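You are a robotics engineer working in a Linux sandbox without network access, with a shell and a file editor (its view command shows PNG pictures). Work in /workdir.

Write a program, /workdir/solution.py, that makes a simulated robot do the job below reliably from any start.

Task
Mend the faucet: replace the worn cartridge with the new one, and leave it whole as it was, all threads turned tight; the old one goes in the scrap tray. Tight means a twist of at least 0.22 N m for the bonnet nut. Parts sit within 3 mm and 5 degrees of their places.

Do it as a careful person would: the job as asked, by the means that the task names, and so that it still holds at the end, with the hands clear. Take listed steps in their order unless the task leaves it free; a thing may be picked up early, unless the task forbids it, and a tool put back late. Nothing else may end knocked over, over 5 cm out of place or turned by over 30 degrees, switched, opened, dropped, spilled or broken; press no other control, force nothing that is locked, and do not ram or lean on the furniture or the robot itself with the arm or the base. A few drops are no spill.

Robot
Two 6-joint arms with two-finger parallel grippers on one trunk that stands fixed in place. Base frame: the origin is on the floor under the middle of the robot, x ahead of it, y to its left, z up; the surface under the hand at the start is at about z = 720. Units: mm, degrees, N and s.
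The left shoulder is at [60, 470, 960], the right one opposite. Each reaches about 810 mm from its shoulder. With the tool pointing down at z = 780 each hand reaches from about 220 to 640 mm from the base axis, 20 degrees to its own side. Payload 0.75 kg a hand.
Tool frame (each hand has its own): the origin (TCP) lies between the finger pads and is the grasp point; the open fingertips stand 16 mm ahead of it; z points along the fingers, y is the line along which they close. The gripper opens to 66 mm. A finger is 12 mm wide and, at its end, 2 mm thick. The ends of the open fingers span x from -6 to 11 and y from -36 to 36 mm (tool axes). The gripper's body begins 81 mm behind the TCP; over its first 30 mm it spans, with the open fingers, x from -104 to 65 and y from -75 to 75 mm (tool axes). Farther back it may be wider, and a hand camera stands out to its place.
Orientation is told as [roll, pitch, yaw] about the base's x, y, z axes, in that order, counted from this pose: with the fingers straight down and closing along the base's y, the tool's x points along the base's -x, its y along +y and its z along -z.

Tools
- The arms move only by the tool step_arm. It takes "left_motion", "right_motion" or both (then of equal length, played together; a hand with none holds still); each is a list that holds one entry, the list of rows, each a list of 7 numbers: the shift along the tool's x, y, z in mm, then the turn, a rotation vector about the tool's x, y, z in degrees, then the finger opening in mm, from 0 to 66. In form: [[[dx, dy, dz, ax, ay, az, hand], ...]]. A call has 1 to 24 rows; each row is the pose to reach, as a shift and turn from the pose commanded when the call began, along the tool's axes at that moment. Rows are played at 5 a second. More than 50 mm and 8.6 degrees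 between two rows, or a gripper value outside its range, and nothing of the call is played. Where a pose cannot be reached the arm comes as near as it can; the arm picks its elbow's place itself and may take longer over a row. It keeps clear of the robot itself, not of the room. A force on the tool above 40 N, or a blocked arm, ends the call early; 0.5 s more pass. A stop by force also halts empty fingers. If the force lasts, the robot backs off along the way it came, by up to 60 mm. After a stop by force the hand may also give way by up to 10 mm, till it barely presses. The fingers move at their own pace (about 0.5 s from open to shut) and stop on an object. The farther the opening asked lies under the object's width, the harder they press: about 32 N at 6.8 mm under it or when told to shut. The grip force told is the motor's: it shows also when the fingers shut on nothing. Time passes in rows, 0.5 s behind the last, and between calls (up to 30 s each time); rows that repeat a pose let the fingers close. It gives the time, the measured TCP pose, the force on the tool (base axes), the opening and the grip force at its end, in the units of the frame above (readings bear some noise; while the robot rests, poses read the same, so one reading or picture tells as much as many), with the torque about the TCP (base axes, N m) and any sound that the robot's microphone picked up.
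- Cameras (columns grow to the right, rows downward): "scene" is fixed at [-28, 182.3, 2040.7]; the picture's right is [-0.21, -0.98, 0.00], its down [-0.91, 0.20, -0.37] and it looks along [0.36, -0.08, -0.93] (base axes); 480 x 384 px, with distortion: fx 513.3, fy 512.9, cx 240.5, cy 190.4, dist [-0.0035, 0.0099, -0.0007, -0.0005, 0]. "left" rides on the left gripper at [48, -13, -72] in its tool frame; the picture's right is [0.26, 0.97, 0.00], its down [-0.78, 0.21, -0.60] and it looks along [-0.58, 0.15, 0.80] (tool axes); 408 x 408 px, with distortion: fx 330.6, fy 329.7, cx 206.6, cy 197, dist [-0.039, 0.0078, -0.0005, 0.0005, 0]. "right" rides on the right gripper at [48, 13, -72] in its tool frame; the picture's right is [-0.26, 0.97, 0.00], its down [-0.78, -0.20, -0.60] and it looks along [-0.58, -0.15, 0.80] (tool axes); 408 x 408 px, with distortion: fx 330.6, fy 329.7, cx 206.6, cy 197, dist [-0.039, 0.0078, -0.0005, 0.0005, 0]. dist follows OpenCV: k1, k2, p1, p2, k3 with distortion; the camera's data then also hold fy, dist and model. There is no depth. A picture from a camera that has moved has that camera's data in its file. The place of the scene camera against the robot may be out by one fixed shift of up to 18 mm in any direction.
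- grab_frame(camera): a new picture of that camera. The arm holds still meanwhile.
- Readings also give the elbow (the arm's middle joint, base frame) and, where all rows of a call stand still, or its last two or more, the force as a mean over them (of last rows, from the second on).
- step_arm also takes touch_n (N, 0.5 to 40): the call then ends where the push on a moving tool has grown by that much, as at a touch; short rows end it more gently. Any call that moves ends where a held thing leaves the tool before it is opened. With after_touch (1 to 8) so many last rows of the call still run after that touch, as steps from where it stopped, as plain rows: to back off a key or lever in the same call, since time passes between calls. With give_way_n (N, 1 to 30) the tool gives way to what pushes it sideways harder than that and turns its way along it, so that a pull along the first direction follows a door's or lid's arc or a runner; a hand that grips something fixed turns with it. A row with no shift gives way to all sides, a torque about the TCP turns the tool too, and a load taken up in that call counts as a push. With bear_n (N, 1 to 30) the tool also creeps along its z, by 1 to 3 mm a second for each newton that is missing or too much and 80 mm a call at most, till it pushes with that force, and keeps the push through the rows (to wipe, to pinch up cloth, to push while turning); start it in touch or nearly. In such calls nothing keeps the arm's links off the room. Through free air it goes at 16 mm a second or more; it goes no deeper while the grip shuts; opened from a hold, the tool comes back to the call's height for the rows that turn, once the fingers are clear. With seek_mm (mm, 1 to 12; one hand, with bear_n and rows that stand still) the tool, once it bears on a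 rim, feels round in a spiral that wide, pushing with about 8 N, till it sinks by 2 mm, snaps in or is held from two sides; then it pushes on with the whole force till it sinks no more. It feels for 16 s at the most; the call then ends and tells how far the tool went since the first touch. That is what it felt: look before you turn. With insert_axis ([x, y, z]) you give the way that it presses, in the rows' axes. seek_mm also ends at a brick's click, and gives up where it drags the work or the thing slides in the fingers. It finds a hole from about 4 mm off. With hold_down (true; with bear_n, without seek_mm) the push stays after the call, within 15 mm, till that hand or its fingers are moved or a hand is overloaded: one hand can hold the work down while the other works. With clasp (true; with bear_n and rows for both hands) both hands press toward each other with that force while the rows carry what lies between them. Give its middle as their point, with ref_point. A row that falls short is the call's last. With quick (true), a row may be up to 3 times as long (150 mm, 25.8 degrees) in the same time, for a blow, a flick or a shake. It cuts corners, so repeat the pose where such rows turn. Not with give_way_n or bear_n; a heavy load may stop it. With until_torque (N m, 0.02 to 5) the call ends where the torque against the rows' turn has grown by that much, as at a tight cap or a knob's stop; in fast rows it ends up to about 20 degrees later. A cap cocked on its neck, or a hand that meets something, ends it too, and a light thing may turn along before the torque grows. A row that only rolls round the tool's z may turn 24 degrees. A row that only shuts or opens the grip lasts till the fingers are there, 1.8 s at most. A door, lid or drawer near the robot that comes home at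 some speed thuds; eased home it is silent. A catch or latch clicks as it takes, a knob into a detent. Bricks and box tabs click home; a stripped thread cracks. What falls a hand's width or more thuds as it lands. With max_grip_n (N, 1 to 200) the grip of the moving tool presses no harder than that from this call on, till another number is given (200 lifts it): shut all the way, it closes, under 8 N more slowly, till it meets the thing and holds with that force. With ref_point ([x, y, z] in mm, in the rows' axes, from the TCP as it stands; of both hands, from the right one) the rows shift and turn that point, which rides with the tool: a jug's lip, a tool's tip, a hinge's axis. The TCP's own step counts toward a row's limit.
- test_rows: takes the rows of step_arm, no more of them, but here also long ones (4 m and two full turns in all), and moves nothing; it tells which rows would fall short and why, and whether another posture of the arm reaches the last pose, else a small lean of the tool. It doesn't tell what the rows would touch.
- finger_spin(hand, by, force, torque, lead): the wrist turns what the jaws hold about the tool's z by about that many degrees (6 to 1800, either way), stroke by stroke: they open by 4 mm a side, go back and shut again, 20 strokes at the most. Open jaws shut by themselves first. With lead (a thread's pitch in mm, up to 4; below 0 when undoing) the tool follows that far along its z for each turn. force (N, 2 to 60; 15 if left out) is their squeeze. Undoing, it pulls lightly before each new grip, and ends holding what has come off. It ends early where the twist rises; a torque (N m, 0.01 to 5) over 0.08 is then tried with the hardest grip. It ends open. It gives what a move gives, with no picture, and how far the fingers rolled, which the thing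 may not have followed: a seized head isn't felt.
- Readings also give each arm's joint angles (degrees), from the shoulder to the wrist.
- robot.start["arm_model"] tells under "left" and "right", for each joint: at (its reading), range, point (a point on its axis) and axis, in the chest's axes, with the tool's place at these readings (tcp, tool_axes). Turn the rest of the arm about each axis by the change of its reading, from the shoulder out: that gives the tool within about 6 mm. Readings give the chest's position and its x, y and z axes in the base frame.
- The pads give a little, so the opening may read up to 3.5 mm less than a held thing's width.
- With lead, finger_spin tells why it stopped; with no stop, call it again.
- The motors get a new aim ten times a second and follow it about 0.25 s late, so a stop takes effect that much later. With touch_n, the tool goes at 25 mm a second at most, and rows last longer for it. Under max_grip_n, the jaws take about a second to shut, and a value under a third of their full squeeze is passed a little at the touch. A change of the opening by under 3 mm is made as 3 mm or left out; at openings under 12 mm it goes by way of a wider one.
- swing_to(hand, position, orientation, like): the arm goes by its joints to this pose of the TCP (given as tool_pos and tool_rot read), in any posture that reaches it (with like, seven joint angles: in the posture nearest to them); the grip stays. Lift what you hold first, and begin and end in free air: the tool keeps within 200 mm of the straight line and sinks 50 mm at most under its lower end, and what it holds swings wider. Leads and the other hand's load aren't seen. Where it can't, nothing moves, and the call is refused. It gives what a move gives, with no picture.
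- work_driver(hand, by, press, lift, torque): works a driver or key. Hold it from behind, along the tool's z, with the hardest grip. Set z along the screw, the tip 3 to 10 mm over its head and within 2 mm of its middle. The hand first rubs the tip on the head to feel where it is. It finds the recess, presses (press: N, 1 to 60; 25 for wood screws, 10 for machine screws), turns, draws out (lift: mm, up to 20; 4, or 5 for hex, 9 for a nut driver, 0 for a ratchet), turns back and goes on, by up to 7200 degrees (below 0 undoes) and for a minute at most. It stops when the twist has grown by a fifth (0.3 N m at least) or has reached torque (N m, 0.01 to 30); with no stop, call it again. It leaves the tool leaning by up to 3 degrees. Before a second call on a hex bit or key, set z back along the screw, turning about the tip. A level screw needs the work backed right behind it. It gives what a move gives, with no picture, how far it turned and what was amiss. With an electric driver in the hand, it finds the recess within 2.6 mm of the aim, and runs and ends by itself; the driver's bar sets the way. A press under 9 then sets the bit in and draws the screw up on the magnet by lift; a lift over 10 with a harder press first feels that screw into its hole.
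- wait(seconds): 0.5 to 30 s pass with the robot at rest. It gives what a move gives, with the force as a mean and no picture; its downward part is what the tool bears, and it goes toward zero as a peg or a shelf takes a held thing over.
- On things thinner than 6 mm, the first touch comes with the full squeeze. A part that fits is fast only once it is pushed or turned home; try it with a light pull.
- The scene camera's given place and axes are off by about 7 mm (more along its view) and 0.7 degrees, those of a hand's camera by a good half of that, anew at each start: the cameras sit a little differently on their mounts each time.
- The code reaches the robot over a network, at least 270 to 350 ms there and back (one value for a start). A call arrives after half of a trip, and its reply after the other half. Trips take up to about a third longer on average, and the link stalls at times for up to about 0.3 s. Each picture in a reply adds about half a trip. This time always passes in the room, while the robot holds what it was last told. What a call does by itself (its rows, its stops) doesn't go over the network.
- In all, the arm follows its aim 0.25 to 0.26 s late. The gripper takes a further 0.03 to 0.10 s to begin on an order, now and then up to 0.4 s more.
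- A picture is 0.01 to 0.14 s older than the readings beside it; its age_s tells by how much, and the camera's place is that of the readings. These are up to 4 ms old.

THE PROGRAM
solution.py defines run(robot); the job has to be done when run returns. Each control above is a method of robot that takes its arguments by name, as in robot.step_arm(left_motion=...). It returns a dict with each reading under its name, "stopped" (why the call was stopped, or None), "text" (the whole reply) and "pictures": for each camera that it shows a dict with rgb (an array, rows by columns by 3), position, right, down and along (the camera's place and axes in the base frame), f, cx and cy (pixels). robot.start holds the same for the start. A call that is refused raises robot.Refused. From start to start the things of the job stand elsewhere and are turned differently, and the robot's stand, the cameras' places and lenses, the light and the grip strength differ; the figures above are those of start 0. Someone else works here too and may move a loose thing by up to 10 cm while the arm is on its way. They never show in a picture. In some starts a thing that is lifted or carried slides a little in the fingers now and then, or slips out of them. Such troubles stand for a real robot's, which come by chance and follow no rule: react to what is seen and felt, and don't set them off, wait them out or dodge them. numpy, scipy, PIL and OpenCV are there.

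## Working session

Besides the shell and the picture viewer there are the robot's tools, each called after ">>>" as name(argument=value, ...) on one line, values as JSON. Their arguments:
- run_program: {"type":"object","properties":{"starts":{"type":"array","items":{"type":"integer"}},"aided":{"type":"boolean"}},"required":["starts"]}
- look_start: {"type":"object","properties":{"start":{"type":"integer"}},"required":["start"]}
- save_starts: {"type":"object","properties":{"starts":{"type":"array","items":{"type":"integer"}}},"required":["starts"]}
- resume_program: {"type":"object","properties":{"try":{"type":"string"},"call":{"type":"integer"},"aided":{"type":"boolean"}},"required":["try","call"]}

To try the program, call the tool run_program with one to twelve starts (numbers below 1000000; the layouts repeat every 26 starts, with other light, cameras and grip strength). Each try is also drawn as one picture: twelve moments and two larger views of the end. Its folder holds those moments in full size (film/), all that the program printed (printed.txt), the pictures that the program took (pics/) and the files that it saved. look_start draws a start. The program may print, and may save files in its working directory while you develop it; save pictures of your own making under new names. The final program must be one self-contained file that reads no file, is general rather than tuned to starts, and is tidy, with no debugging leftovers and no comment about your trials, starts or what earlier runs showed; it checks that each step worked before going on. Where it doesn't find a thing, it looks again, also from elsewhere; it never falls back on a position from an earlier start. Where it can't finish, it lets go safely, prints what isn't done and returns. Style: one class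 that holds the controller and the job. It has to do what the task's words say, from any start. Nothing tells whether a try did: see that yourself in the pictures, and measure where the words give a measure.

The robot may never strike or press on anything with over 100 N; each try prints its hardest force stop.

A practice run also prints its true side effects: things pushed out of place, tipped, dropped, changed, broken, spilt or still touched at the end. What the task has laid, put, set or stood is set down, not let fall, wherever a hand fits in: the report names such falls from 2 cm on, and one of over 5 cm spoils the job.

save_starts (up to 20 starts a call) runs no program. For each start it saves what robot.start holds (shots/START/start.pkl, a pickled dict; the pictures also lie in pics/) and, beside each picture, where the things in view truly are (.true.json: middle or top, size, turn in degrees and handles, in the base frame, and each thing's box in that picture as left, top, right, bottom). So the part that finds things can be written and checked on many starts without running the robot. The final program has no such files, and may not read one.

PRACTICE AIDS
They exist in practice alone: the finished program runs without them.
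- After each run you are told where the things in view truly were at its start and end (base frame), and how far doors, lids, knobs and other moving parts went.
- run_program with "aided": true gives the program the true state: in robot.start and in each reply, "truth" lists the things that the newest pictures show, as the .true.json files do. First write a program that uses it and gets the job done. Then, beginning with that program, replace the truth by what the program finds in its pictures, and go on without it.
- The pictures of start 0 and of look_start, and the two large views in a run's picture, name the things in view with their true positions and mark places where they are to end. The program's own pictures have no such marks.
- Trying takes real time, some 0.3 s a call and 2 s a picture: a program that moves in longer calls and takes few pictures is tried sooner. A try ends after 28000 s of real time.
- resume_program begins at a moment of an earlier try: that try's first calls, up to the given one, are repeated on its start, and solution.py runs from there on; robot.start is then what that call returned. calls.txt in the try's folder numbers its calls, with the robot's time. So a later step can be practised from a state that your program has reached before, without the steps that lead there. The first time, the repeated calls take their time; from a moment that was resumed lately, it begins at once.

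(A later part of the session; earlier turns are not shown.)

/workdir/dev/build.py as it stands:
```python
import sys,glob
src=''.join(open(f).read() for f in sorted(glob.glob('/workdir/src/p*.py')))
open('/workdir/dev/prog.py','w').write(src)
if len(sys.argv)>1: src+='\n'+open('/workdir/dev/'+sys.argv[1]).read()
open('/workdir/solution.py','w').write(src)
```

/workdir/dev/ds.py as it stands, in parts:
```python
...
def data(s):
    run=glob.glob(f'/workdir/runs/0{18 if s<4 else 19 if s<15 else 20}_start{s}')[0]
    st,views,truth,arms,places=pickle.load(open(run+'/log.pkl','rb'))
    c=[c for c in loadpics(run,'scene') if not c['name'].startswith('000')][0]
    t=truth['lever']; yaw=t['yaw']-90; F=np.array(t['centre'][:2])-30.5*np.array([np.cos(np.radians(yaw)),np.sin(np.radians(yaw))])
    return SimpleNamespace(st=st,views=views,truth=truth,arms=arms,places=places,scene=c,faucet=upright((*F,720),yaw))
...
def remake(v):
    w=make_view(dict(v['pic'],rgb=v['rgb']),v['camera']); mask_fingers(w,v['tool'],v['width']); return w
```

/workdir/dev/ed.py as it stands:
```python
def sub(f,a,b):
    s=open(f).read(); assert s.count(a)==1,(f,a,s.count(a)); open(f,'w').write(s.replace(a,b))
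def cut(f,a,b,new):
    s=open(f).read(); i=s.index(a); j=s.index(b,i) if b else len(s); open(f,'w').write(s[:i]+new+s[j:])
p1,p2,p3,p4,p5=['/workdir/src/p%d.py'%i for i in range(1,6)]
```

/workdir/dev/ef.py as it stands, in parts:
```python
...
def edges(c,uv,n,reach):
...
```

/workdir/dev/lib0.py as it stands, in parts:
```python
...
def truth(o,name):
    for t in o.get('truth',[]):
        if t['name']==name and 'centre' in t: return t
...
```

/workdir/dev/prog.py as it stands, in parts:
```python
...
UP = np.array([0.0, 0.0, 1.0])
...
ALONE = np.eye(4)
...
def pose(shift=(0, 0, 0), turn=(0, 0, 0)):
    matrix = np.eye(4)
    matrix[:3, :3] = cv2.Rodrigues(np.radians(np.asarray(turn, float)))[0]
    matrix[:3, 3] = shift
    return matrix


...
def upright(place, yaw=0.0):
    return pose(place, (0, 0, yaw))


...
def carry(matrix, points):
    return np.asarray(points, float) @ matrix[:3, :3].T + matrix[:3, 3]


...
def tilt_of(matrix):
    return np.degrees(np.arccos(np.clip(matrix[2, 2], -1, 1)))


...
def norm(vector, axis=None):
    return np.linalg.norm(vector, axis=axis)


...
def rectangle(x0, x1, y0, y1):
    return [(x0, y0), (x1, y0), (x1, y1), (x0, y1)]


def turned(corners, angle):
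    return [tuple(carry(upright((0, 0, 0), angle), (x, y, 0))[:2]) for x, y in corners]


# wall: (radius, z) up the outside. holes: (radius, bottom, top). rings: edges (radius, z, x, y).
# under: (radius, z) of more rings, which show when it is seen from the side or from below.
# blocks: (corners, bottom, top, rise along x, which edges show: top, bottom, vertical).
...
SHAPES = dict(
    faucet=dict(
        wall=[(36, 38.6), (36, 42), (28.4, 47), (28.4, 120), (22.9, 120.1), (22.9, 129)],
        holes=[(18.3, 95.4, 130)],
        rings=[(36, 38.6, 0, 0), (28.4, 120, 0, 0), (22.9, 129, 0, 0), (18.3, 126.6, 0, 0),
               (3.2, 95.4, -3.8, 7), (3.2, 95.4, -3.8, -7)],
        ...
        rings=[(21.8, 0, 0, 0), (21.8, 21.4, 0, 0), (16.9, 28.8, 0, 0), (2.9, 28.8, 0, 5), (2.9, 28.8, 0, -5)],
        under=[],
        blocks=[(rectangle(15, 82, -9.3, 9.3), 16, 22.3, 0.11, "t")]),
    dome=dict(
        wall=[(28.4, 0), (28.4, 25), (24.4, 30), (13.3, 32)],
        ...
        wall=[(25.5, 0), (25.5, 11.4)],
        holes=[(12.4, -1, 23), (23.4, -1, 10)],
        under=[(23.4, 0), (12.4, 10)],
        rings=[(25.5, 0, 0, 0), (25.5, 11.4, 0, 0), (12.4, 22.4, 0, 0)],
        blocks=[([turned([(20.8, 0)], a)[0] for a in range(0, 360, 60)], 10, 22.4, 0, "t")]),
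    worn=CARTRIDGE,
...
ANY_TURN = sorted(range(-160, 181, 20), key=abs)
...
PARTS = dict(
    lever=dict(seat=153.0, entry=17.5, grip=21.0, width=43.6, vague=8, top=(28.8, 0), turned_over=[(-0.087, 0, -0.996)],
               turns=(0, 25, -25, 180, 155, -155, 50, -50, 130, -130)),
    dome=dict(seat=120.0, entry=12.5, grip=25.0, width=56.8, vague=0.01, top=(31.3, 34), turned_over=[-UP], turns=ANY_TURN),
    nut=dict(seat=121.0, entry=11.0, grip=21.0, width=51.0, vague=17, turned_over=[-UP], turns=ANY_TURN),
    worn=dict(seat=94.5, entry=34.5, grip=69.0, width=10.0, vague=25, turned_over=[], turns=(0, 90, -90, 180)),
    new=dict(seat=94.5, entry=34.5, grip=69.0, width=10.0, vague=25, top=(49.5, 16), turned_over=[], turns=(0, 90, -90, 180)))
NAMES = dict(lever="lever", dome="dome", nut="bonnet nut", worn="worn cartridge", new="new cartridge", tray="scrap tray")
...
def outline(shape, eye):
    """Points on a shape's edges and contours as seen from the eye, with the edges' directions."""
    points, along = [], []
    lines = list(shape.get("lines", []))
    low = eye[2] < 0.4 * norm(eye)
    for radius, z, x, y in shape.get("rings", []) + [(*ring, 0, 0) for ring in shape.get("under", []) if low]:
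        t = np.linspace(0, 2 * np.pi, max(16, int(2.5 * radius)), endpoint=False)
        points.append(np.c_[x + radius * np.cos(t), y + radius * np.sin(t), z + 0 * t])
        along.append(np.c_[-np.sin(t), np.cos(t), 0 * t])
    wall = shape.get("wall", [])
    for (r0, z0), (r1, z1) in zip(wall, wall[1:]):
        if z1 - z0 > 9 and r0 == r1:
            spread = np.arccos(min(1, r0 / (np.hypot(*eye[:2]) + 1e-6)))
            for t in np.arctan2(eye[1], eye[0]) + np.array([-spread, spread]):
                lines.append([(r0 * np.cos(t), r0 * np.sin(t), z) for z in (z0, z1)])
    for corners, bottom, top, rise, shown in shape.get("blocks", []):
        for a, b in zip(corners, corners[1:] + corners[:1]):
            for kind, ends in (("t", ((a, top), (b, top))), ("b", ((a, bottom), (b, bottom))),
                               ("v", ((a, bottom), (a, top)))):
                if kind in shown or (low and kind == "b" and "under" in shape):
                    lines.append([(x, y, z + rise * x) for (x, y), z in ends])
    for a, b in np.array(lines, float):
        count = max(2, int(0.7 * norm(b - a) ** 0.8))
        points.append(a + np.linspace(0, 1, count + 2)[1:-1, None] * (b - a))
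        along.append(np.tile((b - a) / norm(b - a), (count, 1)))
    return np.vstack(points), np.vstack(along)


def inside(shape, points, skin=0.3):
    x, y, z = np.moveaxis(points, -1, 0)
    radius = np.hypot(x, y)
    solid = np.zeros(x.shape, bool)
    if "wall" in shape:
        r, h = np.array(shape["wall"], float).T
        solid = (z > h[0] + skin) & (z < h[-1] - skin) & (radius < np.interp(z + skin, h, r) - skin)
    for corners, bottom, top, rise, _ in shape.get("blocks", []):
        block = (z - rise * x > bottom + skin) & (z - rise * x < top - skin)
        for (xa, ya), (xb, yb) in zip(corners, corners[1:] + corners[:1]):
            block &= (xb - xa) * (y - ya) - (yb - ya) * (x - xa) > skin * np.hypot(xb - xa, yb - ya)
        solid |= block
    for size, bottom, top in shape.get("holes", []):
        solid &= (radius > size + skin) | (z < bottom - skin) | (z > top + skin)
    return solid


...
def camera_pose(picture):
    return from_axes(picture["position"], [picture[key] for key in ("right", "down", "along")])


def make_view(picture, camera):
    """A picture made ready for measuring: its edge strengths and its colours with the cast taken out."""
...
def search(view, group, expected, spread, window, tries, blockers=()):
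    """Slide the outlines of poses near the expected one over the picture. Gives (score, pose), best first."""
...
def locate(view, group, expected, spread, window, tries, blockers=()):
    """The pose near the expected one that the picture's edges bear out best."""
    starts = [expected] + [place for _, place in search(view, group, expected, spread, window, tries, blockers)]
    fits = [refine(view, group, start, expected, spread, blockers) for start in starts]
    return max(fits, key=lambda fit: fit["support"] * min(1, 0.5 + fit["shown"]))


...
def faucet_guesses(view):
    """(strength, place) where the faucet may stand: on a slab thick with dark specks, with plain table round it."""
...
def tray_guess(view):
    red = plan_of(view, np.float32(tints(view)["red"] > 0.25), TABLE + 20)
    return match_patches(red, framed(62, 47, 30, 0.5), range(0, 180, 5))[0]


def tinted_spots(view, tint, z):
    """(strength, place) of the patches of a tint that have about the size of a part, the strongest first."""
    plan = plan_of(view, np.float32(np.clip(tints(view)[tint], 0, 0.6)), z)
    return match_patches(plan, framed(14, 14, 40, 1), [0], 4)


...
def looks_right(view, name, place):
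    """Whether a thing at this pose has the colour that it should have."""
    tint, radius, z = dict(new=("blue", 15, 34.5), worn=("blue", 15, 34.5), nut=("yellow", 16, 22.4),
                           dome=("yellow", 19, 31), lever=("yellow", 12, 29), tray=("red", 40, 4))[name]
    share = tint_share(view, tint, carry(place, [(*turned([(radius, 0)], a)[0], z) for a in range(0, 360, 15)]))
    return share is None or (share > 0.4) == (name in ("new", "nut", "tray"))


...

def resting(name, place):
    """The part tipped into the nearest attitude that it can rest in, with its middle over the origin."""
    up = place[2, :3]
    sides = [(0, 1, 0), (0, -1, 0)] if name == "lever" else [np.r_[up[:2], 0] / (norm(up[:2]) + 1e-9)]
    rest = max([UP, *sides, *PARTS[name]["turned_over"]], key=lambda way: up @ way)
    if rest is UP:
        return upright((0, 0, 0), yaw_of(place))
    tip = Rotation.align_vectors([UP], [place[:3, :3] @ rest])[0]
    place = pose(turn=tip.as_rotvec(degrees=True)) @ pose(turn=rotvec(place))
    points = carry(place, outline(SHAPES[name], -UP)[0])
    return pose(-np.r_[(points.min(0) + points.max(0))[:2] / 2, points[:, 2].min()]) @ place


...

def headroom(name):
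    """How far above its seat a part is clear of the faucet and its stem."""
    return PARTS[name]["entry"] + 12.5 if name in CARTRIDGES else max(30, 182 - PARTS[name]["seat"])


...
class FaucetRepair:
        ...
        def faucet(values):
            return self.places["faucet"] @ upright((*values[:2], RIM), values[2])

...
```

```bash
cd /workdir/dev; cat > /tmp/e.py <<'E'
from ed import *
sub(p1,'''        under=[],
        blocks=[(rectangle(15, 82, -9.3, 9.3), 16, 22.3, 0.11, "t")]),''','''        under=[],
        lines=[((*a, 0), (*b, 0)) for a, b in sides(rectangle(-5.5, 5.5, -5.5, 5.5))],
        blocks=[([(15, -11), (82, -7.2), (82, 7.2), (15, 11)], 14.8, 20.3, 0.19, "t")]),''')
sub(p1,'''def turned(corners''','''def sides(corners):
    return list(zip(corners, corners[1:] + corners[:1]))


def turned(corners''')
sub(p1,"for a, b in zip(corners, corners[1:] + corners[:1]):","for a, b in sides(corners):")
sub(p1,"for (xa, ya), (xb, yb) in zip(corners, corners[1:] + corners[:1]):","for (xa, ya), (xb, yb) in sides(corners):")
sub(p1,'''(23.4, -1, 10)],
        under=[(23.4, 0), (12.4, 10)],''','''(23.4, -1, 8)],
        under=[(23.4, 0), (12.4, 8)],''')
sub(p1,"for a in range(0, 360, 60)], 10, 22.4","for a in range(0, 360, 60)], 11, 22.4")
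sub(p1,"# under: (radius, z) of more rings, which show when it is seen from the side or from below.","# under: (radius, z) of more rings, which show when it is seen from the side or from below. lines: more edges.")
cut(p1,"def resting(name","def headroom",'''def middle_of(name):
    points = outline(SHAPES[name], -UP)[0]
    return (points.min(0) + points.max(0)) / 2


def resting(name, up):
    """A part at rest on the level with its middle over the origin, and about this one of its own directions up."""
    up = max(PARTS[name]["ups"], key=lambda way: np.dot(up, way))
    if up == (0, 0, 1):
        return ALONE
    place = pose(turn=Rotation.align_vectors([UP], [up])[0].as_rotvec(degrees=True))
    lowest = carry(place, outline(SHAPES[name], -UP)[0])[:, 2].min()
    return pose(-np.r_[carry(place, middle_of(name))[:2], lowest]) @ place


def fallen_guesses(view, name, spot, blockers):
    """Poses at which a part may lie on the level of a spot and near it: the likeliest ones for each way up."""
    window, guesses = min(90, int(45 * view["focus"][0] / norm(spot - view["camera"][:3, 3]))), []
    for up in PARTS[name]["ups"]:
        rest, spread = resting(name, up), np.array([0, 0, 0, 3, 3, 3]) + np.r_[0, 0, 0, 1.5 * np.abs(up)]
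        rest = pose(-carry(rest, middle_of(name)) * (1, 1, 0)) @ rest
        found = [best for yaw in range(0, 360 if name == "lever" or not up[2] else 60, 15)
                 for best in search(view, [(SHAPES[name], ALONE)], upright(spot, yaw) @ rest, spread, window, 8, blockers)[:1]]
        guesses += sorted(found, key=lambda item: -item[0])[:2]
    return guesses


''')
sub(p1,", turned_over=[(-0.087, 0, -0.996)],\n               turns=(0, 25, -25, 180, 155, -155, 50, -50, 130, -130)),",",\n               turns=(0, 25, -25, 180, 155, -155, 50, -50, 130, -130),\n               ups=[(0, 0, 1), (0.1, 0, -0.995), (-0.16, 0.987, 0), (-0.16, -0.987, 0)]),")
sub(p1,"top=(31.3, 34), turned_over=[-UP], turns=ANY_TURN),","top=(31.3, 34), turns=ANY_TURN,\n              ups=[(0, 0, 1), (0, 0, -1), (1, 0, 0)]),")
sub(p1,"vague=17, turned_over=[-UP], turns=ANY_TURN),","vague=17, turns=ANY_TURN,\n             ups=[(0, 0, 1), (0, 0, -1), (1, 0, 0)]),")
sub(p1,"vague=25, turned_over=[], turns=(0, 90, -90, 180)),","vague=25, turns=(0, 90, -90, 180),\n              ups=[(0, 0, 1), (1, 0, 0)]),")
sub(p1,"top=(49.5, 16), turned_over=[], turns=(0, 90, -90, 180)))","top=(49.5, 16), turns=(0, 90, -90, 180),\n             ups=[(0, 0, 1), (1, 0, 0)]))")
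E
PYTHONPATH=. python /tmp/e.py; python build.py
cat > d7.py <<'E'
from ds import *
L=pickle.load(open('/workdir/dev/lost.pkl','rb'))
seen={}
for i,v in enumerate(L):
    t=v['truth'].get(v['lost'])
    if t and t['centre'][2]<800: seen.setdefault((v['run'],v['lost']),[]).append(i)
rng=np.random.default_rng(1)
for (run,name),ii in list(seen.items())[int(sys.argv[1])::2]:
    t=L[ii[-1]]['truth'][name]; g=[(SHAPES[name],ALONE)]; t0=time.time(); V=[remake(L[i]) for i in ii[:2]]; v=L[ii[0]]
    blockers=[(SHAPES[o],v['places'][o]) for o in ['faucet',*v['fitted']]]
    spot=np.r_[t['centre'][:2]+rng.uniform(-25,25,2),720]
    G=[fallen_guesses(w,name,spot,blockers) for w in V]; t1=time.time()
    R=[]
    for k,GG in enumerate(G):
        for sc,p in GG:
            sp=np.array([4,4,4,4,4,4 if name=='lever' else 20]); F=[]
            for w in (V[k],V[1-k]):
                F.append(locate(w,g,p,sp,10,20,blockers)); p=F[-1]['pose']
            R.append((np.mean([f['support'] for f in F]),tilt_of(p),sc,[f['support'] for f in F],norm(carry(p,middle_of(name))-t['centre']),[looks_right(w,name,p) for w in V]))
    R.sort(key=lambda r:-r[0]); b=R[0]; other=[r for r in R if abs(r[1]-b[1])>30 or abs(r[4]-b[4])>10]
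    print(run[9:],name,'true tilt',t['tilt'],'| %.2f tilt %.0f sc %.2f'%b[:3],np.array(b[3]),'err %.0f'%b[4],b[5],'| next %.2f tilt %.0f sc %.2f'%other[0][:3] if other else '','%.0fs %.0fs'%(t1-t0,time.time()-t1),flush=True)
E
(OMP_NUM_THREADS=1 python d7.py 0 > /tmp/a.txt &  OMP_NUM_THREADS=1 python d7.py 1 > /tmp/b.txt; wait); cat /tmp/a.txt /tmp/b.txt | sort -k2
```

```text
27 dome true tilt 0 | 0.71 tilt 1 sc 0.20 [ 0.67  0.75] err 4 [True, True] | next 0.38 tilt 179 sc 0.20 1s 2s
25 dome true tilt 0 | 0.75 tilt 1 sc 0.30 [ 0.74  0.77] err 10 [True, True] | next 0.44 tilt 180 sc 0.15 1s 2s
20 dome true tilt 0 | 0.77 tilt 0 sc 0.25 [ 0.79  0.76] err 6 [True, True] | next 0.40 tilt 173 sc 0.21 1s 2s
26 dome true tilt 0 | 0.78 tilt 0 sc 0.30 [ 0.82  0.75] err 6 [True, True] | next 0.47 tilt 91 sc 0.15 2s 2s
23 dome true tilt 180 | 0.71 tilt 179 sc 0.25 [ 0.69  0.72] err 14 [True, True] | next 0.61 tilt 4 sc 0.20 1s 2s
25 lever true tilt 0 | 0.73 tilt 2 sc 0.25 [ 0.74  0.73] err 14 [True, True] | next 0.52 tilt 172 sc 0.15 3s 2s
22 lever true tilt 175 | 0.76 tilt 172 sc 0.31 [ 0.73  0.78] err 18 [True, True] | next 0.37 tilt 6 sc 0.16 4s 3s
23 lever true tilt 175 | 0.85 tilt 172 sc 0.39 [ 0.90  0.79] err 8 [True, True] | next 0.48 tilt 4 sc 0.21 3s 2s
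28 lever true tilt 90 | 0.62 tilt 94 sc 0.34 [ 0.76  0.48] err 6 [True, True] | next 0.56 tilt 112 sc 0.14 4s 3s
22 new true tilt 0 | 0.80 tilt 0 sc 0.36 [ 0.79  0.80] err 17 [True, True] | next 0.27 tilt 80 sc 0.11 1s 1s
20 new true tilt 0 | 0.81 tilt 0 sc 0.24 [ 0.81  0.81] err 8 [True, True] | next 0.32 tilt 87 sc 0.13 1s 1s
25 new true tilt 0 | 0.83 tilt 0 sc 0.34 [ 0.83  0.83] err 14 [True, True] | next 0.29 tilt 89 sc 0.12 1s 1s
27 new true tilt 90 | 0.60 tilt 87 sc 0.25 [ 0.68  0.52] err 3 [True, True] | next 0.29 tilt 8 sc 0.15 1s 1s
23 new true tilt 90 | 0.60 tilt 92 sc 0.27 [ 0.60  0.61] err 13 [True, True] | next 0.24 tilt 2 sc 0.13 1s 1s
28 new true tilt 90 | 0.62 tilt 90 sc 0.19 [ 0.65  0.60] err 5 [True, True] | next 0.32 tilt 8 sc 0.14 1s 1s
26 new true tilt 90 | 0.66 tilt 91 sc 0.27 [ 0.68  0.65] err 5 [True, True] | next 0.24 tilt 4 sc 0.13 1s 1s
21 new true tilt 90 | 0.67 tilt 88 sc 0.25 [ 0.72  0.61] err 5 [True, True] | next 0.25 tilt 12 sc 0.15 2s 2s
24 new true tilt 90 | 0.79 tilt 91 sc 0.24 [ 0.77  0.82] err 10 [True, True] | next 0.26 tilt 7 sc 0.14 1s 2s
25 nut true tilt 180 | 0.63 tilt 179 sc 0.22 [ 0.61  0.64] err 10 [True, True] | next 0.56 tilt 4 sc 0.19 1s 2s
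27 nut true tilt 180 | 0.67 tilt 180 sc 0.25 [ 0.65  0.69] err 3 [True, True] | next 0.56 tilt 5 sc 0.12 1s 2s
26 nut true tilt 180 | 0.75 tilt 179 sc 0.19 [ 0.74  0.76] err 6 [True, True] | next 0.58 tilt 2 sc 0.14 2s 2s
23 nut true tilt 180 | 0.76 tilt 179 sc 0.26 [ 0.77  0.75] err 10 [True, True] | next 0.59 tilt 5 sc 0.16 1s 2s
23 worn true tilt 0 | 0.74 tilt 0 sc 0.24 [ 0.67  0.80] err 14 [True, True] | next 0.33 tilt 89 sc 0.13 1s 1s
25 worn true tilt 0 | 0.79 tilt 0 sc 0.26 [ 0.79  0.78] err 19 [True, True] | next 0.34 tilt 93 sc 0.14 1s 1s
27 worn true tilt 90 | 0.64 tilt 91 sc 0.25 [ 0.68  0.60] err 5 [True, True] | next 0.31 tilt 17 sc 0.11 1s 1s
20 worn true tilt 90 | 0.69 tilt 92 sc 0.23 [ 0.74  0.63] err 5 [True, True] | next 0.41 tilt 13 sc 0.12 1s 1s
26 worn true tilt 90 | 0.75 tilt 90 sc 0.20 [ 0.77  0.74] err 8 [True, True] | next 0.36 tilt 9 sc 0.14 2s 1s
```

```bash
cd /workdir/dev; cp -r ../src /tmp/src_before; grep -n '"grip"\]\|"width"\]\|"turns"\]\|match_patches\|allowed' ../src/*.py | cut -c1-170; cat hx.py | head -70
```

```text
../src/p1.py:452:def match_patches(plan, patches, yaws, count=1, allowed=1):
../src/p1.py:462:    best, turn, found = np.max(answers, 0) * allowed, np.argmax(answers, 0), []
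../src/p1.py:484:    return match_patches(np.where(plain, specks, 2), framed(62, 85, 70, 1), range(0, 180, 15), 3)
../src/p1.py:508:    return match_patches(red, framed(62, 47, 30, 0.5), range(0, 180, 5))[0]
../src/p1.py:514:    return match_patches(plan, framed(14, 14, 40, 1), [0], 4)
../src/p1.py:607:    turns = np.roll(part["turns"], -variant * (len(part["turns"]) // 4))
../src/p1.py:610:    return [upright((part["grip"] + lift - 10) * UP, turn) @ pose(turn=(lean, tilt, 0)) @ pose(10 * UP, (180, 0, 0))
../src/p3.py:31:        if arm.held and arm.width < 0.45 * PARTS[arm.held]["width"]:
../src/p3.py:154:        if not -4.5 < arm.width - PARTS[name]["width"] < 2.5:
../src/p5.py:127:            self.tighten(arm, upright(place[:3, 3] + PARTS[name]["grip"] * UP, yaw_of(tool @ FINGERS_DOWN)) @ FINGERS_DOWN)
import pickle,time,sys
np.set_printoptions(precision=2,suppress=True,linewidth=220,floatmode='fixed',sign=' ')
class Spy:
    def __init__(s,robot,n=0): s.arms=[]; s.r=robot; s.n=n; s.log=[]; s.start=robot.start; s.Refused=robot.Refused; s.last=robot.start; s.t=0; s.truth={}; s.when={}; s.take(robot.start)
    def take(s,o):
        s.t=o.get('t',s.t)
        for t in o.get('truth',[]):
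            if 'centre' in t: k=t['name'].split()[{'n':0,'w':0}.get(t['name'][0],-1)]
            else: continue
            u=s.truth.get(k)
            if u and not any(a.held==k for a in getattr(s,'arms',[])) and (norm(np.array(u['centre'])-t['centre'])>12 or abs(u['tilt']-t['tilt'])>20): print('JUMP',k,s.when[k],u['centre'],'->',t['centre'],'tilt',t['tilt'])
            s.truth[k]=t; s.when[k]=s.n
    def __getattr__(s,k):
        def f(**kw):
            o=getattr(s.r,k)(**kw); s.n+=1; s.last=o; s.take(o)
            s.log.append((s.n,k,kw,{a:b for a,b in o.items() if a!='pictures'}))
            l=[l for l in o['text'].split('\n') if not l.startswith(('left_','right_','chest','t:','Picture','picture')) and 'joints allow' not in l and 'stops so far' not in l and l.strip()]
            if k!='grab_frame' and (l or o['stopped']): print('   >>',s.n,k,o['stopped'],l)
            return o
        return f
```

```bash
cd /workdir/dev; cat > d8.py <<'E'
from ds import *
E=[]
for s in range(26):
    d=data(s); v=make_view(d.scene,camera_pose(d.scene))
    f=min((p for _,p in faucet_guesses(v)),key=lambda p:norm(p[:2,3]-d.faucet[:2,3]))
    e=[f[:2,3]-d.faucet[:2,3],tray_guess(v)[1][:2,3]-d.truth['tray']['centre'][:2],tinted_spots(v,'blue',745)[0][1][:2,3]-d.truth['new']['centre'][:2]]
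    E.append(e); print(s,*[np.int32(x) for x in e])
E=np.array(E); print(np.sqrt((E**2).mean(0)),np.sqrt(((E-E[:,:1])**2).mean(0)),np.sqrt(((E-E[:,2:])**2).mean(0)),(E-E[:,:1]).mean(0))
E
python d8.py
```

```text
0 [  3 -19] [ -3 -13] [-10 -11]
1 [-4 -3] [-19  18] [-22  20]
2 [-21  18] [  0  20] [-8 20]
3 [-4  8] [ 16   7] [ 15  11]
4 [-1 -2] [ 4  0] [-1 -5]
5 [-25   9] [-4  0] [-5 -3]
6 [  3 -27] [-8 11] [-8  1]
7 [  2  13] [ 20   4] [ 11   2]
8 [-29 -10] [-10   5] [-14   3]
9 [-13 -10] [ 6  0] [ 5  1]
10 [  3 -11] [  1  12] [ 0  3]
11 [-24  -7] [ 1 -4] [-2 -7]
12 [  0  20] [ 12   1] [ 12   6]
13 [-28  21] [-4 24] [-7 18]
14 [-5  6] [12 -4] [ 14   1]
15 [-19  -6] [ 2 -3] [ 2 -8]
16 [ 11  20] [-7 12] [-4 11]
17 [-17  13] [-3  5] [-7 -1]
18 [-52  20] [-3  4] [-7  4]
19 [-32  -3] [-10  -2] [-17  -8]
20 [-20  -7] [ 1 -4] [ -4 -12]
21 [-5 22] [ 11   7] [  6  10]
22 [-5 17] [ 10   5] [ 7  7]
23 [-3  4] [ -3 -13] [ -8 -16]
24 [-24   4] [-7 12] [-13   6]
25 [ 14   6] [ 4 -8] [ 1 -4]
[[ 19.27  14.09]
 [  8.84   9.85]
 [  9.69   9.56]] [[  0.00   0.00]
 [ 19.52  13.82]
 [ 17.30  12.28]] [[ 17.30  12.28]
 [  4.34   4.72]
 [  0.00   0.00]] [[ 0.00  0.00]
 [12.34 -0.08]
 [ 9.15 -1.89]]
```

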